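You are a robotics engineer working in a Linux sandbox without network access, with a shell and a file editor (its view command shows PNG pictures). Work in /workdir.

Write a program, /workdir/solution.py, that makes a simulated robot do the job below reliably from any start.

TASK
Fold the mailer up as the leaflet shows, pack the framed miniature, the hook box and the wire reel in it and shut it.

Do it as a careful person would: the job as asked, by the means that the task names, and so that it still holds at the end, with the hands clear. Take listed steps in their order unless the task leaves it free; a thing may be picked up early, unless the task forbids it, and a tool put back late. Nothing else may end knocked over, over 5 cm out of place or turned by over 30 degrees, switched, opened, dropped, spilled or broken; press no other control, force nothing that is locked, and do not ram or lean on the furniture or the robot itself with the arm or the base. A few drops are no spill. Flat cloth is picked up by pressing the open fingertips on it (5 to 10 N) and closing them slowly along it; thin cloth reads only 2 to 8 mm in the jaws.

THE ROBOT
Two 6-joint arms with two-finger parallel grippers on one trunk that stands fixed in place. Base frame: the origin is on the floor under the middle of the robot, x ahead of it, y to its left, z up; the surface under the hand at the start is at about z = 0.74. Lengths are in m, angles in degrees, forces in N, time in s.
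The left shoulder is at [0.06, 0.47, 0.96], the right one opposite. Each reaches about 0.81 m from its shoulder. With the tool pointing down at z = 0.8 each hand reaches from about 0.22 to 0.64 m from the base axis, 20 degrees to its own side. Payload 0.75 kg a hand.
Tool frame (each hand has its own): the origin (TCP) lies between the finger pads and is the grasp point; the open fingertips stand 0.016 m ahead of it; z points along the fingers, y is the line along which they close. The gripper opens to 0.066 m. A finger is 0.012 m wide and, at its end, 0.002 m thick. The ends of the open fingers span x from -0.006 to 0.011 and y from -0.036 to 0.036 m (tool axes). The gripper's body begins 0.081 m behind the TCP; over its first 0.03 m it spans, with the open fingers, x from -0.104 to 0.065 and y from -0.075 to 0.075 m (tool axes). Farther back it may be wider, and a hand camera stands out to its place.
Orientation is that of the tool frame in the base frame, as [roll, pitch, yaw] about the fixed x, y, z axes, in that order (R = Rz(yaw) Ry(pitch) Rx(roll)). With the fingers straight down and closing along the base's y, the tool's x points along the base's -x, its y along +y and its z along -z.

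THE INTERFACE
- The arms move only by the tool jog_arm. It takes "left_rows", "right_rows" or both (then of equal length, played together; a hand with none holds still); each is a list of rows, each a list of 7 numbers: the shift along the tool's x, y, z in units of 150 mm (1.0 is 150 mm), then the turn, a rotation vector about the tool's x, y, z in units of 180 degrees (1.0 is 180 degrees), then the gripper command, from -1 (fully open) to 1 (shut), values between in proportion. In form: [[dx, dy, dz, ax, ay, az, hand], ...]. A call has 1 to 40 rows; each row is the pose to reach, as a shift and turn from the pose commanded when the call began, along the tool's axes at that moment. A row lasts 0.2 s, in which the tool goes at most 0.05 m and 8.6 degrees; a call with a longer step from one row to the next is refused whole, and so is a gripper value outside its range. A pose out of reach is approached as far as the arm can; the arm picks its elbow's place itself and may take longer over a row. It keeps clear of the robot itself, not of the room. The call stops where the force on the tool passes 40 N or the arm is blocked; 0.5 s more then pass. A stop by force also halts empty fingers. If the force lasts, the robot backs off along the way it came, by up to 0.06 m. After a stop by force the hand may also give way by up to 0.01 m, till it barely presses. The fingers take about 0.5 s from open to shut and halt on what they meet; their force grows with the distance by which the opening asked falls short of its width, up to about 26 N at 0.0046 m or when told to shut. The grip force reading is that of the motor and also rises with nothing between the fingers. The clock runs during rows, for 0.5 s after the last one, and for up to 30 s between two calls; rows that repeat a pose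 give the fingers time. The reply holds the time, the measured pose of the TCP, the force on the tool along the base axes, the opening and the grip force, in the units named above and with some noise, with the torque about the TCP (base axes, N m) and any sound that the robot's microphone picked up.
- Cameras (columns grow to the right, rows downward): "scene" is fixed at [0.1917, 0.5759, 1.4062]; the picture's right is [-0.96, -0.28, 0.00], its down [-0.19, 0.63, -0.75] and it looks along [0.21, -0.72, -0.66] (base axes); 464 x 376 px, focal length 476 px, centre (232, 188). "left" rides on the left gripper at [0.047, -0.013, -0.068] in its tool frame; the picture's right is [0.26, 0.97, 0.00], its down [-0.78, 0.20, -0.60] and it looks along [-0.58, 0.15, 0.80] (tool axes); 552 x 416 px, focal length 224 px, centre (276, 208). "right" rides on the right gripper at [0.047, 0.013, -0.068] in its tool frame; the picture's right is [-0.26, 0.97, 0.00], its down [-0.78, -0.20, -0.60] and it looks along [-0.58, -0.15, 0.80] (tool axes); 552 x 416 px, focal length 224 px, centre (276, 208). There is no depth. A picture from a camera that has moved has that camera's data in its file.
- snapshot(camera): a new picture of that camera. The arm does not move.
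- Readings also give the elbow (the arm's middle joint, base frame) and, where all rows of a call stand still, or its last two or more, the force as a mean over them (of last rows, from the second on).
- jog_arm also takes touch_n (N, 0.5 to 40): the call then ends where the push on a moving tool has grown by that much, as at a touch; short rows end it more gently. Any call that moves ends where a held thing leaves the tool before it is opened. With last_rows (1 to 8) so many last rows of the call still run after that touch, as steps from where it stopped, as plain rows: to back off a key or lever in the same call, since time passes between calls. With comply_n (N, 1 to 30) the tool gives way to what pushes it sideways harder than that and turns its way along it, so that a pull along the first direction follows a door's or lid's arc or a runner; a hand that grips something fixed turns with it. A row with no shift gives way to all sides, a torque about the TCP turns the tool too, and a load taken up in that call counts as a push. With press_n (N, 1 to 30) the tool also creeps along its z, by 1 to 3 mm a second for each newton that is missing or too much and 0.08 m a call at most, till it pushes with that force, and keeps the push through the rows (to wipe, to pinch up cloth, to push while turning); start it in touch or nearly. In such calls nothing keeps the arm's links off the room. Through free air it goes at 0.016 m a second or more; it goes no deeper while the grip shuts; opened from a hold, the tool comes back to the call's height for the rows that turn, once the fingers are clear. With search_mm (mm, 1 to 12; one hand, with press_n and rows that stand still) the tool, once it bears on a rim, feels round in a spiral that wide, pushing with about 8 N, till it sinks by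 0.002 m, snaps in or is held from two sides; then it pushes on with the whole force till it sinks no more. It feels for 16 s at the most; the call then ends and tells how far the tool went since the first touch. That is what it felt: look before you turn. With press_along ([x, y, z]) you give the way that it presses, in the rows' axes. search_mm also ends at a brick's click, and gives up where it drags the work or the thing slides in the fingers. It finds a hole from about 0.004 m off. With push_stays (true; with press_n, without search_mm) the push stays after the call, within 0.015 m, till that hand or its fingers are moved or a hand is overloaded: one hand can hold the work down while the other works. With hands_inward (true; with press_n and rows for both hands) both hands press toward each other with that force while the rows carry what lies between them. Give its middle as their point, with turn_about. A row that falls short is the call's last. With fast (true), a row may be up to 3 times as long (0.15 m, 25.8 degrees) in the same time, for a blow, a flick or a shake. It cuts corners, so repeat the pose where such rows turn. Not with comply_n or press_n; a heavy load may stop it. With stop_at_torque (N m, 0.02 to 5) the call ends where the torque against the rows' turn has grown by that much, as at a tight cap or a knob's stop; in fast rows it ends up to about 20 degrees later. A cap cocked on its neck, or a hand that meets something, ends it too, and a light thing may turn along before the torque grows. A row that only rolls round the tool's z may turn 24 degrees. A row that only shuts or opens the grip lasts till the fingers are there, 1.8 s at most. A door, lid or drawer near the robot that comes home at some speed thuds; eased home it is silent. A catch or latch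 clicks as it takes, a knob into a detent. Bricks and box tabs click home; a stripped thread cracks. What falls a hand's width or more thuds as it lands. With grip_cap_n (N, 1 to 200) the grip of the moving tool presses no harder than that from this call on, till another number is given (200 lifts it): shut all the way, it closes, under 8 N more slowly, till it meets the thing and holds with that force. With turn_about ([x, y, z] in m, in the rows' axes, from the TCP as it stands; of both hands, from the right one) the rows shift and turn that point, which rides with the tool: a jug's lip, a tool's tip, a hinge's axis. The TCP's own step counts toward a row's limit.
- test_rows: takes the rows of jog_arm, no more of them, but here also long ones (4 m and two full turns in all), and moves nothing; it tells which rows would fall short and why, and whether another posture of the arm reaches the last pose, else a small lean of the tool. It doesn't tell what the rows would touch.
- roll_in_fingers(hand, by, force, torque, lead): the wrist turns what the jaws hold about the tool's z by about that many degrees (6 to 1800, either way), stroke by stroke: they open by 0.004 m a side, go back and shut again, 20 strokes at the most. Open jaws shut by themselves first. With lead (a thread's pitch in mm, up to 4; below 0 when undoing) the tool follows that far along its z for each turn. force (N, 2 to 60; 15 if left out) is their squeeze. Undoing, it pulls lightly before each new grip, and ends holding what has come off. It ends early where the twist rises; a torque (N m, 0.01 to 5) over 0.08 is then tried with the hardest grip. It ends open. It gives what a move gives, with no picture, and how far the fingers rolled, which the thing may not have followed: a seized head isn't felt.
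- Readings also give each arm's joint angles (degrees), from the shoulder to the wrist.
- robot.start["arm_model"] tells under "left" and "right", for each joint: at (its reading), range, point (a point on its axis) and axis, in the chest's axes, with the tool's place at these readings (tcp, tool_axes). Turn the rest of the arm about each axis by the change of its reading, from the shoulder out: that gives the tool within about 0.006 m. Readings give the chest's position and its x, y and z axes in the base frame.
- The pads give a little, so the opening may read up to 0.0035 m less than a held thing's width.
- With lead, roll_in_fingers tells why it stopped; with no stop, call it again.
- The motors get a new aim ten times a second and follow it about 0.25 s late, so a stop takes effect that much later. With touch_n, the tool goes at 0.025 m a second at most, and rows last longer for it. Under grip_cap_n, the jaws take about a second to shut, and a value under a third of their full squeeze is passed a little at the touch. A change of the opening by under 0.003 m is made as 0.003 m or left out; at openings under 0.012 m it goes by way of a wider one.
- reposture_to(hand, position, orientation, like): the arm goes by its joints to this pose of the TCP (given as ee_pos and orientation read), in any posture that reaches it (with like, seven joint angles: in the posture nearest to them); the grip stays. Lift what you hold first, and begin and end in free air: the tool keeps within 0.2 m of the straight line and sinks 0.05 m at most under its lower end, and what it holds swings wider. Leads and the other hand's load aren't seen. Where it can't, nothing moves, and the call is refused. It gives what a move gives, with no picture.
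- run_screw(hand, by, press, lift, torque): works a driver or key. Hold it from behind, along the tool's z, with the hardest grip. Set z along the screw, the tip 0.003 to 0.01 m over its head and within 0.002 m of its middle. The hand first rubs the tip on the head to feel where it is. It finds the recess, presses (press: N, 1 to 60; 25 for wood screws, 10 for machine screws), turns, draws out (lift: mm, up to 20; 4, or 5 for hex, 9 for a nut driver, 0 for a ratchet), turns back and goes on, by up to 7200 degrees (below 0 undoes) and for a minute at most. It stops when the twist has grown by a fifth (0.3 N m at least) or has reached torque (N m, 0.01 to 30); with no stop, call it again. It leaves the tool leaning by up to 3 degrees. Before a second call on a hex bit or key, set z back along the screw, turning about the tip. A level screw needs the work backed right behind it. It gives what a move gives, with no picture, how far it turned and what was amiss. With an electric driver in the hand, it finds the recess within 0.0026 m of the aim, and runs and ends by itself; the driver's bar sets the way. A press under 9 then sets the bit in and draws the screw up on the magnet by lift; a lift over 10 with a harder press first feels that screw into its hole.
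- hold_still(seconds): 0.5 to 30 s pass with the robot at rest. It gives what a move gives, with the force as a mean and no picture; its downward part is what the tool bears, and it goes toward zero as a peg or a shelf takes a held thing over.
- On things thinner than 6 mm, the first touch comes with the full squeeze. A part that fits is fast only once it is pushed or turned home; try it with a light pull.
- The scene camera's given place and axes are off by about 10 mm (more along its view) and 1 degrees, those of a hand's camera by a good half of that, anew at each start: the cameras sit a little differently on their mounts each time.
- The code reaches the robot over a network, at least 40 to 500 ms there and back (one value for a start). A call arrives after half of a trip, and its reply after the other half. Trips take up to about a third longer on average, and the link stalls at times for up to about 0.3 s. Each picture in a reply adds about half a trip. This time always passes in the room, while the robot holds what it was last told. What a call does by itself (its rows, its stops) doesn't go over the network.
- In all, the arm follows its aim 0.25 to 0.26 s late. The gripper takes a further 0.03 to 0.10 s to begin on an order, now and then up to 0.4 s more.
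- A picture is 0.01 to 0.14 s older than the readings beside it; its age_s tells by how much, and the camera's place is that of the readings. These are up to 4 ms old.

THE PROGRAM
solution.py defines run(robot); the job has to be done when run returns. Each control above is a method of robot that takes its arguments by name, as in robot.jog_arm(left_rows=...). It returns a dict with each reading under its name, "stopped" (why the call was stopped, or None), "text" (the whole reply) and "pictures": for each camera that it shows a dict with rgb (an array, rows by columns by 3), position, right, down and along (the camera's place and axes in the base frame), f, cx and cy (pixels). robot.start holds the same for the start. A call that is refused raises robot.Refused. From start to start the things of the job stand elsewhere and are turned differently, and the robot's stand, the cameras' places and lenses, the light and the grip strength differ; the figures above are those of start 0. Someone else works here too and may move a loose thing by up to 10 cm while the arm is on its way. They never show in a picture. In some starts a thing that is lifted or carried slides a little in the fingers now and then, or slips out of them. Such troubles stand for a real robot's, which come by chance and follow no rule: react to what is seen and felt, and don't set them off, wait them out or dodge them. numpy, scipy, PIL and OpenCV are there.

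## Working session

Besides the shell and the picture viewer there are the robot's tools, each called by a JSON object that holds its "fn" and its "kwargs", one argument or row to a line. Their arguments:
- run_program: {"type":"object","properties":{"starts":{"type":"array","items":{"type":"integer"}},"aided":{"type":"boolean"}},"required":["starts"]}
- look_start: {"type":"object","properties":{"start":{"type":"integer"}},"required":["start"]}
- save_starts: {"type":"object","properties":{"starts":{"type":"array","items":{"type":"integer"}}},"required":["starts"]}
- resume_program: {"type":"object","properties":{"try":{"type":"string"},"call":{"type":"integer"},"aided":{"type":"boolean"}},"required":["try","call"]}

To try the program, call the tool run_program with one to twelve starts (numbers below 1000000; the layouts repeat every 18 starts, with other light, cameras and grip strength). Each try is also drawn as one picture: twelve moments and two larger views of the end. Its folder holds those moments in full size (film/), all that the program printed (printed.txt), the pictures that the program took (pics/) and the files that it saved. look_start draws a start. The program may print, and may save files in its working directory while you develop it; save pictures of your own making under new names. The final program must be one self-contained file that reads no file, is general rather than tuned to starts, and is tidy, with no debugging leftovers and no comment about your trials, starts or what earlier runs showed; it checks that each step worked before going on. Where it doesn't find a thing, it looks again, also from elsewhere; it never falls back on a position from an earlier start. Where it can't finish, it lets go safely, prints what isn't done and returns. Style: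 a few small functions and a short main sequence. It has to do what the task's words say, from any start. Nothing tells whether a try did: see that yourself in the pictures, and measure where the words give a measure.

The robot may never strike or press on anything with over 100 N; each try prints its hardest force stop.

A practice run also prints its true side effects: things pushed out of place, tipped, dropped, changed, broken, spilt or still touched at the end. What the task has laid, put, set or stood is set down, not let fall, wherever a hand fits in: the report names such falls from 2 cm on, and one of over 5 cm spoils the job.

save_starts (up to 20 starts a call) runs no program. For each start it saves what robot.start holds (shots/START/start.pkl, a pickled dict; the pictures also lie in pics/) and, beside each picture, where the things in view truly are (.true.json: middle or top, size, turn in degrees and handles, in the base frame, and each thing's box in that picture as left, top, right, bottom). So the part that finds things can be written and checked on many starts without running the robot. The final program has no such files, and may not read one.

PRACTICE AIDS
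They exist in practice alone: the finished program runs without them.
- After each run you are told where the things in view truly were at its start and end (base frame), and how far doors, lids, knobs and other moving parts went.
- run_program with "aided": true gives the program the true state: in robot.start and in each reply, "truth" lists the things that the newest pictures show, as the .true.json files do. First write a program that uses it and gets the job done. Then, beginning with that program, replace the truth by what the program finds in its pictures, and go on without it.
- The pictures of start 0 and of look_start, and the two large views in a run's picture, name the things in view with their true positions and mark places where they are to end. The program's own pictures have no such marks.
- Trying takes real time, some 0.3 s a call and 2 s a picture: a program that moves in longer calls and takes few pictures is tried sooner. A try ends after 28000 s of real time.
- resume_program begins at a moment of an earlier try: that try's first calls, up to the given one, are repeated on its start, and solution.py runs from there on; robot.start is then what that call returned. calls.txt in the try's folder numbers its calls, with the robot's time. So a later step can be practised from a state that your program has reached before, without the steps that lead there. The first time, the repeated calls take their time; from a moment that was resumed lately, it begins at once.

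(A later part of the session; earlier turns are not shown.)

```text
truly, parts that move: mailer right back ear turns from 90 (shut) to 0 (open) degrees: 0 at the start, 0 to 156.5 on the way, 90 at the end; mailer right lid wing turns from 90 (shut) to 0 (open) degrees: 0 at the start, 0 to 0 on the way, -0 at the end; mailer right outer wall turns from 90 (shut) to 0 (open) degrees: -0 at the start, -0.1 to 0.3 on the way, 0 at the end; mailer right wall top turns from 90 (shut) to 0 (open) degrees: 0 at the start, -0.1 to 17 on the way, 5.5 at the end; mailer front wall turns from 90 (shut) to 0 (open) degrees: -0 at the start, -0 to 140 on the way, 81.7 at the end; mailer right inner wall turns from 90 (shut) to 0 (open) degrees: 0 at the start, 0 to 44.4 on the way, 19.7 at the end; mailer left front ear turns from 90 (shut) to 0 (open) degrees: -0 at the start, -10.7 to 0.2 on the way, -0.5 at the end; mailer back wall turns from 90 (shut) to 0 (open) degrees: -0 at the start, -0 to 92.5 on the way, 43 at the end
the right front ear panel is not bent far enough
the right front ear panel is not bent far enough
the right front ear panel is not bent far enough
Not done: fold the front ears, roll the side walls over, slide the box within reach, pack the things, fold the lid wings and the tuck flap, shut the lid

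start 1015: the program ran to its end; ended at 1479 s after 774 calls; force stops 0; side effects: none; picture: runs/083_start1015/film.png
truly, at the start (base frame, m): mailer middle [0.305, -0.096, 0.741], turned -71.0 degrees; framed miniature middle [0.447, 0.354, 0.748], turned -100.0 degrees; mailer inside top [0.309, -0.095, 0.743], turned -71.0 degrees; hook box middle [0.393, -0.401, 0.748], turned 93.0 degrees; wire reel middle [0.541, -0.293, 0.748], turned 27.0 degrees; mailer left back ear middle [0.345, 0.048, 0.741], turned to 0.0 degrees (shut 90.0, open 0.0); mailer left lid wing middle [0.428, 0.068, 0.741], turned to 0.0 degrees (shut 90.0, open 0.0); mailer left outer wall middle [0.261, 0.032, 0.741], turned to -0.0 degrees (shut 90.0, open 0.0); mailer left wall top middle [0.25, 0.065, 0.741], turned to 0.0 degrees (shut 90.0, open 0.0); mailer left inner wall middle [0.239, 0.097, 0.741], turned to 0.0 degrees (shut 90.0, open 0.0); mailer back wall middle [0.386, -0.068, 0.741], turned to -0.0 degrees (shut 90.0, open 0.0); mailer lid middle [0.465, -0.041, 0.741], turned to -0.0 degrees (shut 90.0, open 0.0); mailer left front ear middle [0.185, -0.006, 0.741], turned to -0.0 degrees (shut 90.0, open 0.0); mailer tuck flap middle [0.541, -0.016, 0.741], turned to -0.0 degrees (shut 90.0, open 0.0); mailer right outer wall middle [0.348, -0.224, 0.741], turned to -0.0 degrees (shut 90.0, open 0.0); mailer right wall top middle [0.36, -0.257, 0.741], turned to 0.0 degrees (shut 90.0, open 0.0)
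truly, at the end (base frame, m): mailer middle [0.367, -0.019, 0.741], turned -91.0 degrees; framed miniature middle [0.37, 0.015, 0.751], turned 179.0 degrees; mailer inside top [0.371, -0.019, 0.743], turned -91.0 degrees; hook box middle [0.396, -0.057, 0.751], turned -91.0 degrees; wire reel middle [0.352, -0.06, 0.751], turned 27.0 degrees; mailer right wall top middle [0.366, -0.12, 0.805], turned to 80.3 degrees (shut 90.0, open 0.0); mailer left wall top middle [0.368, 0.081, 0.805], turned to 77.1 degrees (shut 90.0, open 0.0); mailer right outer wall middle [0.366, -0.123, 0.773], turned to 89.6 degrees (shut 90.0, open 0.0); mailer left outer wall middle [0.368, 0.084, 0.773], turned to 89.7 degrees (shut 90.0, open 0.0); mailer left inner wall middle [0.368, 0.077, 0.775], turned to 102.1 degrees (shut 90.0, open 0.0); mailer right inner wall middle [0.366, -0.116, 0.775], turned to 99.0 degrees (shut 90.0, open 0.0); mailer left lid wing middle [0.369, 0.071, 0.779], turned to 94.5 degrees (shut 90.0, open 0.0); mailer right lid wing middle [0.367, -0.109, 0.779], turned to 96.9 degrees (shut 90.0, open 0.0); mailer right back ear middle [0.395, -0.12, 0.771], turned to 89.5 degrees (shut 90.0, open 0.0); mailer lid middle [0.367, -0.019, 0.802], turned to 91.5 degrees (shut 90.0, open 0.0); mailer front wall middle [0.313, -0.019, 0.773], turned to 89.3 degrees (shut 90.0, open 0.0)
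truly, parts that move: mailer left back ear turns from 90 (shut) to 0 (open) degrees: 0 at the start, 0 to 157.7 on the way, 89.5 at the end; mailer left lid wing turns from 90 (shut) to 0 (open) degrees: 0 at the start, -0.6 to 161 on the way, 94.5 at the end; mailer left outer wall turns from 90 (shut) to 0 (open) degrees: -0 at the start, -0.1 to 93.9 on the way, 89.7 at the end; mailer left wall top turns from 90 (shut) to 0 (open) degrees: 0 at the start, -0.1 to 83.6 on the way, 77.1 at the end; mailer left inner wall turns from 90 (shut) to 0 (open) degrees: 0 at the start, -0.2 to 111.5 on the way, 102.1 at the end; mailer back wall turns from 90 (shut) to 0 (open) degrees: -0 at the start, -0 to 92.5 on the way, 91.1 at the end; mailer lid turns from 90 (shut) to 0 (open) degrees: -0 at the start, -1.9 to 91.5 on the way, 91.5 at the end; mailer left front ear turns from 90 (shut) to 0 (open) degrees: -0 at the start, -12.8 to 147.8 on the way, 89.5 at the end
The mailer is folded, packed and shut.

start 1016: the program ran to its end; ended at 1532 s after 767 calls; force stops 0; side effects: none; picture: runs/083_start1016/film.png
truly, at the start (base frame, m): mailer middle [0.345, -0.097, 0.741], turned -72.0 degrees; framed miniature middle [0.51, 0.212, 0.748], turned -38.0 degrees; mailer inside top [0.349, -0.096, 0.743], turned -72.0 degrees; hook box middle [0.369, -0.446, 0.748], turned 32.0 degrees; wire reel middle [0.526, -0.281, 0.748], turned 23.0 degrees; mailer right inner wall middle [0.409, -0.291, 0.741], turned to 0.0 degrees (shut 90.0, open 0.0); mailer right wall top middle [0.398, -0.258, 0.741], turned to 0.0 degrees (shut 90.0, open 0.0); mailer right outer wall middle [0.388, -0.225, 0.741], turned to -0.0 degrees (shut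 90.0, open 0.0); mailer right front ear middle [0.304, -0.241, 0.741], turned to -0.0 degrees (shut 90.0, open 0.0); mailer left outer wall middle [0.303, 0.031, 0.741], turned to -0.0 degrees (shut 90.0, open 0.0); mailer left wall top middle [0.292, 0.065, 0.741], turned to 0.0 degrees (shut 90.0, open 0.0); mailer right back ear middle [0.464, -0.188, 0.741], turned to 0.0 degrees (shut 90.0, open 0.0); mailer left front ear middle [0.227, -0.005, 0.741], turned to -0.0 degrees (shut 90.0, open 0.0); mailer left inner wall middle [0.282, 0.097, 0.741], turned to 0.0 degrees (shut 90.0, open 0.0); mailer left back ear middle [0.387, 0.047, 0.741], turned to 0.0 degrees (shut 90.0, open 0.0); mailer front wall middle [0.264, -0.123, 0.741], turned to 0.0 degrees (shut 90.0, open 0.0)
truly, at the end (base frame, m): mailer middle [0.371, -0.01, 0.741], turned -89.0 degrees; framed miniature middle [0.371, 0.023, 0.751], turned -178.0 degrees; mailer inside top [0.375, -0.01, 0.743], turned -89.0 degrees; hook box middle [0.404, -0.045, 0.751], turned 92.0 degrees; wire reel middle [0.36, -0.05, 0.751], turned 23.0 degrees; mailer right wall top middle [0.373, -0.11, 0.805], turned to 83.4 degrees (shut 90.0, open 0.0); mailer left wall top middle [0.368, 0.09, 0.805], turned to 82.7 degrees (shut 90.0, open 0.0); mailer right outer wall middle [0.374, -0.114, 0.773], turned to 89.6 degrees (shut 90.0, open 0.0); mailer left outer wall middle [0.368, 0.093, 0.773], turned to 89.6 degrees (shut 90.0, open 0.0); mailer right inner wall middle [0.373, -0.107, 0.774], turned to 95.9 degrees (shut 90.0, open 0.0); mailer left inner wall middle [0.369, 0.086, 0.774], turned to 96.6 degrees (shut 90.0, open 0.0); mailer left lid wing middle [0.37, 0.079, 0.779], turned to 96.0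 degrees (shut 90.0, open 0.0); mailer right lid wing middle [0.374, -0.099, 0.779], turned to 97.9 degrees (shut 90.0, open 0.0); mailer lid middle [0.371, -0.01, 0.802], turned to 91.5 degrees (shut 90.0, open 0.0); mailer front wall middle [0.317, -0.012, 0.773], turned to 89.3 degrees (shut 90.0, open 0.0); mailer tuck flap middle [0.32, -0.011, 0.772], turned to 88.1 degrees (shut 90.0, open 0.0)
truly, parts that move: mailer right inner wall turns from 90 (shut) to 0 (open) degrees: 0 at the start, 0 to 106.7 on the way, 95.9 at the end; mailer right wall top turns from 90 (shut) to 0 (open) degrees: 0 at the start, 0 to 97.3 on the way, 83.4 at the end; mailer right outer wall turns from 90 (shut) to 0 (open) degrees: -0 at the start, -0.1 to 90.4 on the way, 89.6 at the end; mailer right front ear turns from 90 (shut) to 0 (open) degrees: -0 at the start, -17.6 to 150.7 on the way, 89.5 at the end; mailer left outer wall turns from 90 (shut) to 0 (open) degrees: -0 at the start, -0.1 to 90.4 on the way, 89.6 at the end; mailer left wall top turns from 90 (shut) to 0 (open) degrees: 0 at the start, 0 to 90.9 on the way, 82.7 at the end; mailer right back ear turns from 90 (shut) to 0 (open) degrees: 0 at the start, 0 to 153.9 on the way, 89.5 at the end; mailer left front ear turns from 90 (shut) to 0 (open) degrees: -0 at the start, -17.6 to 151.9 on the way, 89.5 at the end
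The mailer is folded, packed and shut.

start 1017: the program ran to its end; ended at 1692 s after 792 calls; force stops 0; side effects: none; picture: runs/083_start1017/film.png
truly, at the start (base frame, m): mailer middle [0.323, -0.084, 0.741], turned -87.0 degrees; framed miniature middle [0.41, 0.23, 0.748], turned 173.0 degrees; mailer inside top [0.327, -0.084, 0.743], turned -87.0 degrees; hook box middle [0.586, -0.311, 0.748], turned 39.0 degrees; wire reel middle [0.5, -0.297, 0.748], turned -111.0 degrees; mailer left wall top middle [0.313, 0.086, 0.741], turned to 0.0 degrees (shut 90.0, open 0.0); mailer left outer wall middle [0.315, 0.051, 0.741], turned to -0.0 degrees (shut 90.0, open 0.0); mailer left inner wall middle [0.311, 0.12, 0.741], turned to 0.0 degrees (shut 90.0, open 0.0); mailer left back ear middle [0.4, 0.045, 0.741], turned to 0.0 degrees (shut 90.0, open 0.0); mailer right inner wall middle [0.336, -0.288, 0.741], turned to 0.0 degrees (shut 90.0, open 0.0); mailer left front ear middle [0.232, 0.035, 0.741], turned to -0.0 degrees (shut 90.0, open 0.0); mailer right wall top middle [0.334, -0.254, 0.741], turned to 0.0 degrees (shut 90.0, open 0.0); mailer left lid wing middle [0.486, 0.041, 0.741], turned to 0.0 degrees (shut 90.0, open 0.0); mailer right outer wall middle [0.332, -0.219, 0.741], turned to -0.0 degrees (shut 90.0, open 0.0); mailer right back ear middle [0.415, -0.203, 0.741], turned to 0.0 degrees (shut 90.0, open 0.0); mailer back wall middle [0.409, -0.079, 0.741], turned to -0.0 degrees (shut 90.0, open 0.0)
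truly, at the end (base frame, m): mailer middle [0.375, -0.001, 0.741], turned -90.0 degrees; framed miniature middle [0.374, 0.032, 0.751], turned 1.0 degrees; mailer inside top [0.379, -0.001, 0.743], turned -90.0 degrees; hook box middle [0.408, -0.036, 0.751], turned 90.0 degrees; wire reel middle [0.361, -0.04, 0.751], turned -111.0 degrees; mailer right wall top middle [0.376, -0.102, 0.805], turned to 85.8 degrees (shut 90.0, open 0.0); mailer left wall top middle [0.374, 0.099, 0.805], turned to 80.2 degrees (shut 90.0, open 0.0); mailer right outer wall middle [0.376, -0.105, 0.773], turned to 89.6 degrees (shut 90.0, open 0.0); mailer left outer wall middle [0.374, 0.102, 0.773], turned to 89.6 degrees (shut 90.0, open 0.0); mailer right inner wall middle [0.376, -0.098, 0.774], turned to 93.5 degrees (shut 90.0, open 0.0); mailer left inner wall middle [0.374, 0.095, 0.775], turned to 99.1 degrees (shut 90.0, open 0.0); mailer right lid wing middle [0.377, -0.091, 0.779], turned to 96.8 degrees (shut 90.0, open 0.0); mailer left lid wing middle [0.376, 0.087, 0.779], turned to 98.5 degrees (shut 90.0, open 0.0); mailer right back ear middle [0.405, -0.101, 0.771], turned to 89.5 degrees (shut 90.0, open 0.0); mailer lid middle [0.375, -0.001, 0.802], turned to 91.5 degrees (shut 90.0, open 0.0); mailer front wall middle [0.321, -0.002, 0.773], turned to 89.3 degrees (shut 90.0, open 0.0)
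truly, parts that move: mailer left wall top turns from 90 (shut) to 0 (open) degrees: 0 at the start, 0 to 91.9 on the way, 80.2 at the end; mailer left outer wall turns from 90 (shut) to 0 (open) degrees: -0 at the start, -0.1 to 90.4 on the way, 89.6 at the end; mailer left inner wall turns from 90 (shut) to 0 (open) degrees: 0 at the start, -0.1 to 113 on the way, 99.1 at the end; mailer left back ear turns from 90 (shut) to 0 (open) degrees: 0 at the start, 0 to 156 on the way, 89.5 at the end; mailer right inner wall turns from 90 (shut) to 0 (open) degrees: 0 at the start, 0 to 99.5 on the way, 93.5 at the end; mailer left front ear turns from 90 (shut) to 0 (open) degrees: -0 at the start, -18.5 to 151.1 on the way, 89.5 at the end; mailer right wall top turns from 90 (shut) to 0 (open) degrees: 0 at the start, -0.3 to 97.9 on the way, 85.8 at the end; mailer left lid wing turns from 90 (shut) to 0 (open) degrees: 0 at the start, -1.1 to 166.8 on the way, 98.5 at the end
the framed miniature is not in the fingers
The mailer is folded, packed and shut.

start 1022: the program ran to its end; ended at 1584 s after 829 calls; force stops 0; side effects: none; picture: runs/083_start1022/film.png
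truly, at the start (base frame, m): mailer middle [0.412, -0.097, 0.741], turned -129.0 degrees; framed miniature middle [0.705, 0.265, 0.748], turned 75.0 degrees; mailer inside top [0.415, -0.099, 0.743], turned -129.0 degrees; hook box middle [0.404, -0.448, 0.748], turned 110.0 degrees; wire reel middle [0.568, -0.389, 0.748], turned 67.0 degrees; mailer right inner wall middle [0.285, -0.256, 0.741], turned to 0.0 degrees (shut 90.0, open 0.0); mailer right wall top middle [0.306, -0.229, 0.741], turned to 0.0 degrees (shut 90.0, open 0.0); mailer right back ear middle [0.401, -0.246, 0.741], turned to 0.0 degrees (shut 90.0, open 0.0); mailer right outer wall middle [0.328, -0.202, 0.741], turned to -0.0 degrees (shut 90.0, open 0.0); mailer right lid wing middle [0.473, -0.292, 0.741], turned to 0.0 degrees (shut 90.0, open 0.0); mailer right front ear middle [0.269, -0.141, 0.741], turned to -0.0 degrees (shut 90.0, open 0.0); mailer front wall middle [0.346, -0.043, 0.741], turned to 0.0 degrees (shut 90.0, open 0.0); mailer left front ear middle [0.424, 0.053, 0.741], turned to -0.0 degrees (shut 90.0, open 0.0); mailer back wall middle [0.479, -0.15, 0.741], turned to -0.0 degrees (shut 90.0, open 0.0); mailer lid middle [0.544, -0.202, 0.741], turned to -0.0 degrees (shut 90.0, open 0.0); mailer left outer wall middle [0.496, 0.009, 0.741], turned to -0.0 degrees (shut 90.0, open 0.0)
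truly, at the end (base frame, m): mailer middle [0.37, -0.013, 0.741], turned -90.0 degrees; framed miniature middle [0.373, 0.02, 0.751], turned -179.0 degrees; mailer inside top [0.374, -0.013, 0.743], turned -90.0 degrees; hook box middle [0.402, -0.047, 0.751], turned -91.0 degrees; wire reel middle [0.354, -0.055, 0.751], turned 90.0 degrees; mailer right wall top middle [0.37, -0.114, 0.805], turned to 81.9 degrees (shut 90.0, open 0.0); mailer left wall top middle [0.371, 0.087, 0.805], turned to 82.9 degrees (shut 90.0, open 0.0); mailer right outer wall middle [0.37, -0.117, 0.773], turned to 89.6 degrees (shut 90.0, open 0.0); mailer left outer wall middle [0.371, 0.09, 0.773], turned to 89.6 degrees (shut 90.0, open 0.0); mailer right inner wall middle [0.37, -0.11, 0.774], turned to 97.4 degrees (shut 90.0, open 0.0); mailer left inner wall middle [0.371, 0.083, 0.774], turned to 96.4 degrees (shut 90.0, open 0.0); mailer right lid wing middle [0.371, -0.101, 0.779], turned to 100.6 degrees (shut 90.0, open 0.0); mailer left lid wing middle [0.372, 0.075, 0.779], turned to 98.2 degrees (shut 90.0, open 0.0); mailer right back ear middle [0.399, -0.114, 0.771], turned to 89.5 degrees (shut 90.0, open 0.0); mailer lid middle [0.371, -0.013, 0.802], turned to 91.5 degrees (shut 90.0, open 0.0); mailer front wall middle [0.316, -0.013, 0.773], turned to 89.3 degrees (shut 90.0, open 0.0)
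truly, parts that move: mailer right inner wall turns from 90 (shut) to 0 (open) degrees: 0 at the start, -0.1 to 110 on the way, 97.4 at the end; mailer right wall top turns from 90 (shut) to 0 (open) degrees: 0 at the start, -0.1 to 92.4 on the way, 81.9 at the end; mailer right back ear turns from 90 (shut) to 0 (open) degrees: 0 at the start, 0 to 160 on the way, 89.5 at the end; mailer right outer wall turns from 90 (shut) to 0 (open) degrees: -0 at the start, -0.1 to 90.5 on the way, 89.6 at the end; mailer right lid wing turns from 90 (shut) to 0 (open) degrees: 0 at the start, -0.3 to 171.3 on the way, 100.6 at the end; mailer right front ear turns from 90 (shut) to 0 (open) degrees: -0 at the start, -17.5 to 148.4 on the way, 89.5 at the end; mailer front wall turns from 90 (shut) to 0 (open) degrees: 0 at the start, 0 to 142.8 on the way, 89.3 at the end; mailer left front ear turns from 90 (shut) to 0 (open) degrees: -0 at the start, -17.5 to 155.9 on the way, 89.5 at the end
the right arm does not reach
The mailer is folded, packed and shut.

start 1030: the program ran to its end; ended at 1780 s after 767 calls; force stops 0; side effects: none; picture: runs/083_start1030/film.png
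truly, at the start (base frame, m): mailer middle [0.361, -0.108, 0.741], turned -70.0 degrees; framed miniature middle [0.476, 0.288, 0.748], turned 160.0 degrees; mailer inside top [0.365, -0.106, 0.743], turned -70.0 degrees; hook box middle [0.583, -0.372, 0.748], turned 49.0 degrees; wire reel middle [0.451, -0.389, 0.748], turned 88.0 degrees; mailer left wall top middle [0.302, 0.052, 0.741], turned to 0.0 degrees (shut 90.0, open 0.0); mailer left inner wall middle [0.29, 0.084, 0.741], turned to 0.0 degrees (shut 90.0, open 0.0); mailer left outer wall middle [0.314, 0.019, 0.741], turned to -0.0 degrees (shut 90.0, open 0.0); mailer right inner wall middle [0.432, -0.299, 0.741], turned to 0.0 degrees (shut 90.0, open 0.0); mailer left front ear middle [0.239, -0.021, 0.741], turned to -0.0 degrees (shut 90.0, open 0.0); mailer right wall top middle [0.42, -0.267, 0.741], turned to 0.0 degrees (shut 90.0, open 0.0); mailer left back ear middle [0.397, 0.038, 0.741], turned to 0.0 degrees (shut 90.0, open 0.0); mailer right outer wall middle [0.408, -0.234, 0.741], turned to -0.0 degrees (shut 90.0, open 0.0); mailer right front ear middle [0.325, -0.253, 0.741], turned to -0.0 degrees (shut 90.0, open 0.0); mailer right back ear middle [0.483, -0.194, 0.741], turned to 0.0 degrees (shut 90.0, open 0.0); mailer front wall middle [0.281, -0.137, 0.741], turned to -0.0 degrees (shut 90.0, open 0.0)
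truly, at the end (base frame, m): mailer middle [0.375, -0.004, 0.741], turned -89.0 degrees; framed miniature middle [0.376, 0.029, 0.751], turned 2.0 degrees; mailer inside top [0.379, -0.004, 0.743], turned -89.0 degrees; hook box middle [0.409, -0.038, 0.751], turned 91.0 degrees; wire reel middle [0.361, -0.044, 0.751], turned 109.0 degrees; mailer right wall top middle [0.377, -0.104, 0.805], turned to 82.3 degrees (shut 90.0, open 0.0); mailer left wall top middle [0.373, 0.096, 0.805], turned to 82.8 degrees (shut 90.0, open 0.0); mailer right outer wall middle [0.377, -0.107, 0.773], turned to 89.6 degrees (shut 90.0, open 0.0); mailer left outer wall middle [0.373, 0.1, 0.773], turned to 89.6 degrees (shut 90.0, open 0.0); mailer right inner wall middle [0.377, -0.1, 0.774], turned to 97.0 degrees (shut 90.0, open 0.0); mailer right lid wing middle [0.378, -0.092, 0.779], turned to 98.5 degrees (shut 90.0, open 0.0); mailer left inner wall middle [0.373, 0.093, 0.774], turned to 96.5 degrees (shut 90.0, open 0.0); mailer left lid wing middle [0.374, 0.085, 0.779], turned to 97.5 degrees (shut 90.0, open 0.0); mailer lid middle [0.375, -0.004, 0.802], turned to 91.5 degrees (shut 90.0, open 0.0); mailer front wall middle [0.321, -0.005, 0.773], turned to 89.4 degrees (shut 90.0, open 0.0); mailer tuck flap middle [0.324, -0.005, 0.772], turned to 88.1 degrees (shut 90.0, open 0.0)
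truly, parts that move: mailer left wall top turns from 90 (shut) to 0 (open) degrees: 0 at the start, 0 to 92.8 on the way, 82.8 at the end; mailer left inner wall turns from 90 (shut) to 0 (open) degrees: 0 at the start, 0 to 108.6 on the way, 96.5 at the end; mailer left outer wall turns from 90 (shut) to 0 (open) degrees: -0 at the start, -0.1 to 90.5 on the way, 89.6 at the end; mailer right inner wall turns from 90 (shut) to 0 (open) degrees: 0 at the start, 0 to 109 on the way, 97 at the end; mailer left front ear turns from 90 (shut) to 0 (open) degrees: -0 at the start, -16.9 to 153.2 on the way, 89.5 at the end; mailer right wall top turns from 90 (shut) to 0 (open) degrees: 0 at the start, -0.1 to 97.8 on the way, 82.3 at the end; mailer left back ear turns from 90 (shut) to 0 (open) degrees: 0 at the start, 0 to 156.1 on the way, 89.5 at the end; mailer right outer wall turns from 90 (shut) to 0 (open) degrees: -0 at the start, -0.1 to 90.4 on the way, 89.6 at the end
The mailer is folded, packed and shut.

start 1031: the program ran to its end; ended at 1512 s after 789 calls; force stops 0; side effects: none; picture: runs/083_start1031/film.png
truly, at the start (base frame, m): mailer middle [0.289, -0.073, 0.741], turned -79.0 degrees; framed miniature middle [0.417, 0.254, 0.748], turned -23.0 degrees; mailer inside top [0.293, -0.072, 0.743], turned -79.0 degrees; hook box middle [0.593, -0.318, 0.748], turned -97.0 degrees; wire reel middle [0.441, -0.28, 0.748], turned 117.0 degrees; mailer left back ear middle [0.347, 0.065, 0.741], turned to 0.0 degrees (shut 90.0, open 0.0); mailer right wall top middle [0.323, -0.24, 0.741], turned to 0.0 degrees (shut 90.0, open 0.0); mailer right outer wall middle [0.316, -0.206, 0.741], turned to -0.0 degrees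 (shut 90.0, open 0.0); mailer left outer wall middle [0.263, 0.059, 0.741], turned to -0.0 degrees (shut 90.0, open 0.0); mailer right inner wall middle [0.33, -0.273, 0.741], turned to 0.0 degrees (shut 90.0, open 0.0); mailer left lid wing middle [0.433, 0.073, 0.741], turned to 0.0 degrees (shut 90.0, open 0.0); mailer left wall top middle [0.256, 0.093, 0.741], turned to 0.0 degrees (shut 90.0, open 0.0); mailer right back ear middle [0.396, -0.178, 0.741], turned to 0.0 degrees (shut 90.0, open 0.0); mailer left inner wall middle [0.249, 0.127, 0.741], turned to 0.0 degrees (shut 90.0, open 0.0); mailer back wall middle [0.373, -0.056, 0.741], turned to -0.0 degrees (shut 90.0, open 0.0); mailer right front ear middle [0.232, -0.211, 0.741], turned to -0.0 degrees (shut 90.0, open 0.0)
truly, at the end (base frame, m): mailer middle [0.369, -0.016, 0.741], turned -89.0 degrees; framed miniature middle [0.369, 0.017, 0.751], turned -178.0 degrees; mailer inside top [0.373, -0.016, 0.743], turned -89.0 degrees; hook box middle [0.402, -0.053, 0.751], turned -90.0 degrees; wire reel middle [0.355, -0.058, 0.751], turned 118.0 degrees; mailer left wall top middle [0.368, 0.084, 0.805], turned to 77.8 degrees (shut 90.0, open 0.0); mailer right wall top middle [0.37, -0.117, 0.805], turned to 87.9 degrees (shut 90.0, open 0.0); mailer left outer wall middle [0.368, 0.087, 0.773], turned to 89.7 degrees (shut 90.0, open 0.0); mailer right outer wall middle [0.37, -0.12, 0.773], turned to 89.6 degrees (shut 90.0, open 0.0); mailer left inner wall middle [0.368, 0.08, 0.775], turned to 101.4 degrees (shut 90.0, open 0.0); mailer left lid wing middle [0.369, 0.073, 0.779], turned to 95.6 degrees (shut 90.0, open 0.0); mailer right lid wing middle [0.371, -0.106, 0.779], turned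 to 95.5 degrees (shut 90.0, open 0.0); mailer right inner wall middle [0.37, -0.113, 0.774], turned to 91.5 degrees (shut 90.0, open 0.0); mailer lid middle [0.37, -0.016, 0.802], turned to 91.5 degrees (shut 90.0, open 0.0); mailer front wall middle [0.315, -0.017, 0.773], turned to 89.3 degrees (shut 90.0, open 0.0); mailer tuck flap middle [0.318, -0.017, 0.772], turned to 88.1 degrees (shut 90.0, open 0.0)
truly, parts that move: mailer left back ear turns from 90 (shut) to 0 (open) degrees: 0 at the start, 0 to 157.1 on the way, 89.5 at the end; mailer right wall top turns from 90 (shut) to 0 (open) degrees: 0 at the start, 0 to 92.3 on the way, 87.9 at the end; mailer right outer wall turns from 90 (shut) to 0 (open) degrees: -0 at the start, -0.1 to 90.4 on the way, 89.6 at the end; mailer left outer wall turns from 90 (shut) to 0 (open) degrees: -0 at the start, -0.1 to 92.1 on the way, 89.7 at the end; mailer right inner wall turns from 90 (shut) to 0 (open) degrees: 0 at the start, 0 to 110.6 on the way, 91.5 at the end; mailer left lid wing turns from 90 (shut) to 0 (open) degrees: 0 at the start, -0.1 to 162.8 on the way, 95.6 at the end; mailer left wall top turns from 90 (shut) to 0 (open) degrees: 0 at the start, -0.5 to 82.9 on the way, 77.8 at the end; mailer right back ear turns from 90 (shut) to 0 (open) degrees: 0 at the start, 0 to 153.2 on the way, 89.5 at the end
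The mailer is folded, packed and shut.

start 1033: the program ran to its end; ended at 1532 s after 779 calls; force stops 0; side effects: none; picture: runs/083_start1033/film.png
truly, at the start (base frame, m): mailer middle [0.305, -0.096, 0.741], turned -71.0 degrees; framed miniature middle [0.447, 0.354, 0.748], turned -100.0 degrees; mailer inside top [0.309, -0.095, 0.743], turned -71.0 degrees; hook box middle [0.393, -0.401, 0.748], turned 93.0 degrees; wire reel middle [0.541, -0.293, 0.748], turned 27.0 degrees; mailer left outer wall middle [0.261, 0.032, 0.741], turned to -0.0 degrees (shut 90.0, open 0.0); mailer left wall top middle [0.25, 0.065, 0.741], turned to 0.0 degrees (shut 90.0, open 0.0); mailer left back ear middle [0.345, 0.048, 0.741], turned to 0.0 degrees (shut 90.0, open 0.0); mailer right inner wall middle [0.371, -0.289, 0.741], turned to 0.0 degrees (shut 90.0, open 0.0); mailer left inner wall middle [0.239, 0.097, 0.741], turned to 0.0 degrees (shut 90.0, open 0.0); mailer left front ear middle [0.185, -0.006, 0.741], turned to -0.0 degrees (shut 90.0, open 0.0); mailer right wall top middle [0.36, -0.257, 0.741], turned to 0.0 degrees (shut 90.0, open 0.0); mailer back wall middle [0.386, -0.068, 0.741], turned to -0.0 degrees (shut 90.0, open 0.0); mailer left lid wing middle [0.428, 0.068, 0.741], turned to 0.0 degrees (shut 90.0, open 0.0); mailer right outer wall middle [0.348, -0.224, 0.741], turned to -0.0 degrees (shut 90.0, open 0.0); mailer front wall middle [0.224, -0.124, 0.741], turned to 0.0 degrees (shut 90.0, open 0.0)
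truly, at the end (base frame, m): mailer middle [0.377, -0.01, 0.741], turned -90.0 degrees; framed miniature middle [0.381, 0.025, 0.751], turned 179.0 degrees; mailer inside top [0.381, -0.01, 0.743], turned -90.0 degrees; hook box middle [0.406, -0.047, 0.751], turned -89.0 degrees; wire reel middle [0.365, -0.05, 0.751], turned 27.0 degrees; mailer right wall top middle [0.377, -0.11, 0.805], turned to 79.2 degrees (shut 90.0, open 0.0); mailer left wall top middle [0.376, 0.09, 0.805], turned to 77.3 degrees (shut 90.0, open 0.0); mailer right outer wall middle [0.377, -0.114, 0.773], turned to 89.7 degrees (shut 90.0, open 0.0); mailer left outer wall middle [0.376, 0.093, 0.773], turned to 89.7 degrees (shut 90.0, open 0.0); mailer right inner wall middle [0.377, -0.107, 0.775], turned to 100.1 degrees (shut 90.0, open 0.0); mailer right lid wing middle [0.378, -0.099, 0.779], turned to 96.6 degrees (shut 90.0, open 0.0); mailer left inner wall middle [0.376, 0.086, 0.775], turned to 101.9 degrees (shut 90.0, open 0.0); mailer left lid wing middle [0.377, 0.078, 0.779], turned to 98.6 degrees (shut 90.0, open 0.0); mailer right back ear middle [0.407, -0.11, 0.771], turned to 89.5 degrees (shut 90.0, open 0.0); mailer lid middle [0.377, -0.01, 0.802], turned to 91.5 degrees (shut 90.0, open 0.0); mailer front wall middle [0.322, -0.01, 0.773], turned to 89.3 degrees (shut 90.0, open 0.0)
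truly, parts that move: mailer left outer wall turns from 90 (shut) to 0 (open) degrees: -0 at the start, -0.1 to 93 on the way, 89.7 at the end; mailer left wall top turns from 90 (shut) to 0 (open) degrees: 0 at the start, -0.1 to 81.8 on the way, 77.3 at the end; mailer left back ear turns from 90 (shut) to 0 (open) degrees: 0 at the start, 0 to 157.8 on the way, 89.5 at the end; mailer right inner wall turns from 90 (shut) to 0 (open) degrees: 0 at the start, -0.1 to 108.9 on the way, 100.1 at the end; mailer left inner wall turns from 90 (shut) to 0 (open) degrees: 0 at the start, -0.1 to 111.4 on the way, 101.9 at the end; mailer left front ear turns from 90 (shut) to 0 (open) degrees: -0 at the start, -8 to 149.2 on the way, 89.5 at the end; mailer right wall top turns from 90 (shut) to 0 (open) degrees: 0 at the start, -0.1 to 88.9 on the way, 79.2 at the end; mailer back wall turns from 90 (shut) to 0 (open) degrees: -0 at the start, -0 to 92.5 on the way, 91 at the end
The mailer is folded, packed and shut.

start 1035: the program ran to its end; ended at 1701 s after 771 calls; force stops 0; side effects: none; picture: runs/083_start1035/film.png
truly, at the start (base frame, m): mailer middle [0.323, -0.084, 0.741], turned -87.0 degrees; framed miniature middle [0.41, 0.23, 0.748], turned 173.0 degrees; mailer inside top [0.327, -0.084, 0.743], turned -87.0 degrees; hook box middle [0.586, -0.311, 0.748], turned 39.0 degrees; wire reel middle [0.5, -0.297, 0.748], turned -111.0 degrees; mailer left outer wall middle [0.315, 0.051, 0.741], turned to -0.0 degrees (shut 90.0, open 0.0); mailer left back ear middle [0.4, 0.045, 0.741], turned to 0.0 degrees (shut 90.0, open 0.0); mailer left wall top middle [0.313, 0.086, 0.741], turned to 0.0 degrees (shut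 90.0, open 0.0); mailer left inner wall middle [0.311, 0.12, 0.741], turned to 0.0 degrees (shut 90.0, open 0.0); mailer left front ear middle [0.232, 0.035, 0.741], turned to -0.0 degrees (shut 90.0, open 0.0); mailer left lid wing middle [0.486, 0.041, 0.741], turned to 0.0 degrees (shut 90.0, open 0.0); mailer back wall middle [0.409, -0.079, 0.741], turned to -0.0 degrees (shut 90.0, open 0.0); mailer front wall middle [0.238, -0.089, 0.741], turned to 0.0 degrees (shut 90.0, open 0.0); mailer lid middle [0.493, -0.074, 0.741], turned to -0.0 degrees (shut 90.0, open 0.0); mailer right inner wall middle [0.336, -0.288, 0.741], turned to 0.0 degrees (shut 90.0, open 0.0); mailer right wall top middle [0.334, -0.254, 0.741], turned to 0.0 degrees (shut 90.0, open 0.0)
truly, at the end (base frame, m): mailer middle [0.373, -0.01, 0.741], turned -89.0 degrees; framed miniature middle [0.379, 0.025, 0.751], turned -179.0 degrees; mailer inside top [0.377, -0.01, 0.743], turned -89.0 degrees; hook box middle [0.403, -0.046, 0.751], turned 90.0 degrees; wire reel middle [0.36, -0.049, 0.751], turned -110.0 degrees; mailer left wall top middle [0.371, 0.09, 0.805], turned to 79.9 degrees (shut 90.0, open 0.0); mailer right wall top middle [0.374, -0.11, 0.805], turned to 79.1 degrees (shut 90.0, open 0.0); mailer left outer wall middle [0.371, 0.094, 0.773], turned to 89.6 degrees (shut 90.0, open 0.0); mailer right outer wall middle [0.374, -0.113, 0.773], turned to 89.7 degrees (shut 90.0, open 0.0); mailer left inner wall middle [0.371, 0.086, 0.775], turned to 99.3 degrees (shut 90.0, open 0.0); mailer right inner wall middle [0.374, -0.106, 0.775], turned to 100.1 degrees (shut 90.0, open 0.0); mailer left lid wing middle [0.373, 0.078, 0.779], turned to 99.6 degrees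 (shut 90.0, open 0.0); mailer right lid wing middle [0.375, -0.098, 0.779], turned to 99.6 degrees (shut 90.0, open 0.0); mailer lid middle [0.373, -0.01, 0.802], turned to 91.5 degrees (shut 90.0, open 0.0); mailer front wall middle [0.319, -0.011, 0.773], turned to 89.4 degrees (shut 90.0, open 0.0); mailer tuck flap middle [0.322, -0.011, 0.772], turned to 88.1 degrees (shut 90.0, open 0.0)
truly, parts that move: mailer left outer wall turns from 90 (shut) to 0 (open) degrees: -0 at the start, -0.1 to 91.5 on the way, 89.6 at the end; mailer left back ear turns from 90 (shut) to 0 (open) degrees: 0 at the start, 0 to 155.6 on the way, 89.5 at the end; mailer left wall top turns from 90 (shut) to 0 (open) degrees: 0 at the start, -0.1 to 86.6 on the way, 79.9 at the end; mailer left inner wall turns from 90 (shut) to 0 (open) degrees: 0 at the start, -0.1 to 110.7 on the way, 99.3 at the end; mailer left front ear turns from 90 (shut) to 0 (open) degrees: -0 at the start, -20.6 to 152.4 on the way, 89.5 at the end; mailer left lid wing turns from 90 (shut) to 0 (open) degrees: 0 at the start, -0.8 to 168.6 on the way, 99.6 at the end; mailer back wall turns from 90 (shut) to 0 (open) degrees: -0 at the start, -0 to 92.5 on the way, 91 at the end; mailer front wall turns from 90 (shut) to 0 (open) degrees: 0 at the start, 0 to 143.9 on the way, 89.4 at the end
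The mailer is folded, packed and shut.

start 1040: the program ran to its end; ended at 1780 s after 823 calls; force stops 0; side effects: none; picture: runs/083_start1040/film.png
truly, at the start (base frame, m): mailer middle [0.412, -0.097, 0.741], turned -129.0 degrees; framed miniature middle [0.705, 0.265, 0.748], turned 75.0 degrees; mailer inside top [0.415, -0.099, 0.743], turned -129.0 degrees; hook box middle [0.404, -0.448, 0.748], turned 110.0 degrees; wire reel middle [0.568, -0.389, 0.748], turned 67.0 degrees; mailer left front ear middle [0.424, 0.053, 0.741], turned to -0.0 degrees (shut 90.0, open 0.0); mailer front wall middle [0.346, -0.043, 0.741], turned to 0.0 degrees (shut 90.0, open 0.0); mailer left outer wall middle [0.496, 0.009, 0.741], turned to -0.0 degrees (shut 90.0, open 0.0); mailer left wall top middle [0.518, 0.036, 0.741], turned to 0.0 degrees (shut 90.0, open 0.0); mailer left inner wall middle [0.54, 0.063, 0.741], turned to 0.0 degrees (shut 90.0, open 0.0); mailer right lid wing middle [0.473, -0.292, 0.741], turned to 0.0 degrees (shut 90.0, open 0.0); mailer right front ear middle [0.269, -0.141, 0.741], turned to -0.0 degrees (shut 90.0, open 0.0); mailer right back ear middle [0.401, -0.246, 0.741], turned to 0.0 degrees (shut 90.0, open 0.0); mailer right inner wall middle [0.285, -0.256, 0.741], turned to 0.0 degrees (shut 90.0, open 0.0); mailer left back ear middle [0.555, -0.052, 0.741], turned to 0.0 degrees (shut 90.0, open 0.0); mailer right wall top middle [0.306, -0.229, 0.741], turned to 0.0 degrees (shut 90.0, open 0.0)
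truly, at the end (base frame, m): mailer middle [0.379, -0.016, 0.741], turned -92.0 degrees; framed miniature middle [0.378, 0.018, 0.751], turned -2.0 degrees; mailer inside top [0.383, -0.017, 0.743], turned -92.0 degrees; hook box middle [0.407, -0.055, 0.751], turned -93.0 degrees; wire reel middle [0.363, -0.056, 0.751], turned 86.0 degrees; mailer right wall top middle [0.374, -0.117, 0.805], turned to 79.0 degrees (shut 90.0, open 0.0); mailer left wall top middle [0.383, 0.084, 0.805], turned to 84.8 degrees (shut 90.0, open 0.0); mailer right outer wall middle [0.374, -0.12, 0.773], turned to 89.7 degrees (shut 90.0, open 0.0); mailer left outer wall middle [0.383, 0.087, 0.773], turned to 89.6 degrees (shut 90.0, open 0.0); mailer right inner wall middle [0.374, -0.113, 0.775], turned to 100.2 degrees (shut 90.0, open 0.0); mailer left inner wall middle [0.383, 0.08, 0.774], turned to 94.5 degrees (shut 90.0, open 0.0); mailer right lid wing middle [0.376, -0.104, 0.779], turned to 99.9 degrees (shut 90.0, open 0.0); mailer left lid wing middle [0.384, 0.073, 0.779], turned to 97.1 degrees (shut 90.0, open 0.0); mailer lid middle [0.379, -0.016, 0.802], turned to 91.4 degrees (shut 90.0, open 0.0); mailer front wall middle [0.324, -0.014, 0.773], turned to 89.3 degrees (shut 90.0, open 0.0); mailer tuck flap middle [0.327, -0.014, 0.772], turned to 88.1 degrees (shut 90.0, open 0.0)
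truly, parts that move: mailer left front ear turns from 90 (shut) to 0 (open) degrees: -0 at the start, -14.6 to 156.1 on the way, 89.5 at the end; mailer front wall turns from 90 (shut) to 0 (open) degrees: 0 at the start, 0 to 142 on the way, 89.3 at the end; mailer left outer wall turns from 90 (shut) to 0 (open) degrees: -0 at the start, -0.1 to 90.4 on the way, 89.6 at the end; mailer left wall top turns from 90 (shut) to 0 (open) degrees: 0 at the start, 0 to 90.5 on the way, 84.8 at the end; mailer left inner wall turns from 90 (shut) to 0 (open) degrees: 0 at the start, 0 to 103.6 on the way, 94.5 at the end; mailer right lid wing turns from 90 (shut) to 0 (open) degrees: 0 at the start, 0 to 169.6 on the way, 99.9 at the end; mailer right front ear turns from 90 (shut) to 0 (open) degrees: -0 at the start, -14.6 to 151.4 on the way, 89.5 at the end; mailer right back ear turns from 90 (shut) to 0 (open) degrees: 0 at the start, 0 to 158.8 on the way, 89.5 at the end
the right arm does not reach
The mailer is folded, packed and shut.
```

View /workdir/runs/083_start1014/film.png

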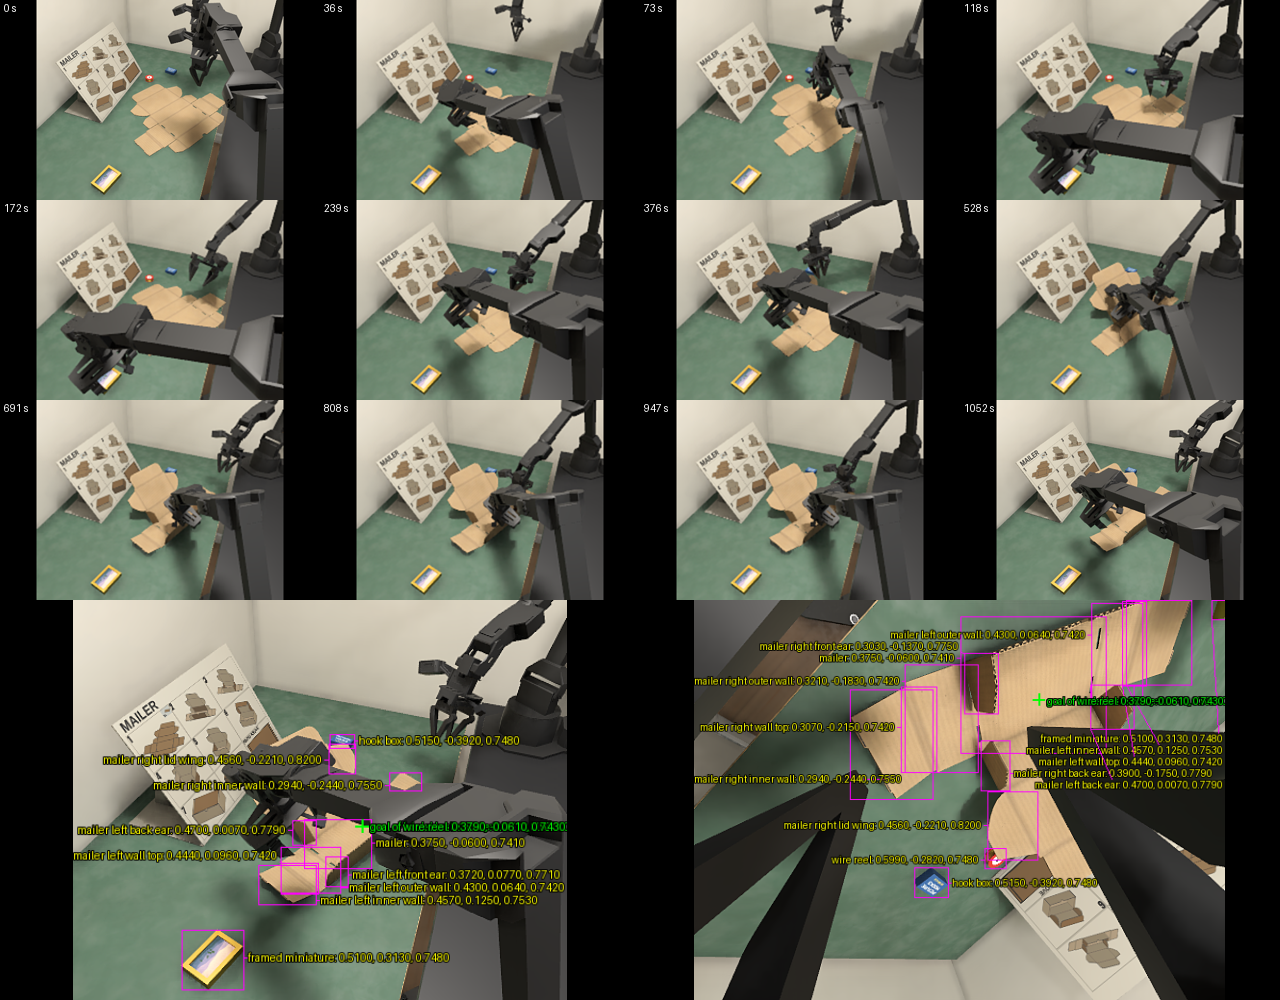

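```bash
cd /workdir && cat runs/083_start1014/printed.txt; ls runs/083_start1014/pics | tail -40; grep -n "bent far enough" src/*.py; wc -l src/*.py
```

```text
the right front ear panel is not bent far enough
the right front ear panel is not bent far enough
the right front ear panel is not bent far enough
Not done: fold the front ears, roll the side walls over, slide the box within reach, pack the things, fold the lid wings and the tuck flap, shut the lid
407_right.json
407_right.png
410_right.json
410_right.png
422_right.json
422_right.png
425_right.json
425_right.png
440_left.json
440_left.png
447_right.json
447_right.png
457_right.json
457_right.png
460_right.json
460_right.png
472_right.json
472_right.png
475_right.json
475_right.png
486_right.json
486_right.png
489_right.json
489_right.png
504_left.json
504_left.png
511_right.json
511_right.png
521_right.json
521_right.png
524_right.json
524_right.png
535_right.json
535_right.png
538_right.json
538_right.png
550_right.json
550_right.png
553_right.json
553_right.png
src/p4.py:268:    raise Trouble(f'the {name} panel is not bent far enough')
  128 src/dev.py
  366 src/p1.py
  444 src/p2.py
  426 src/p3.py
  440 src/p4.py
   46 src/stub.py
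 1850 total
```

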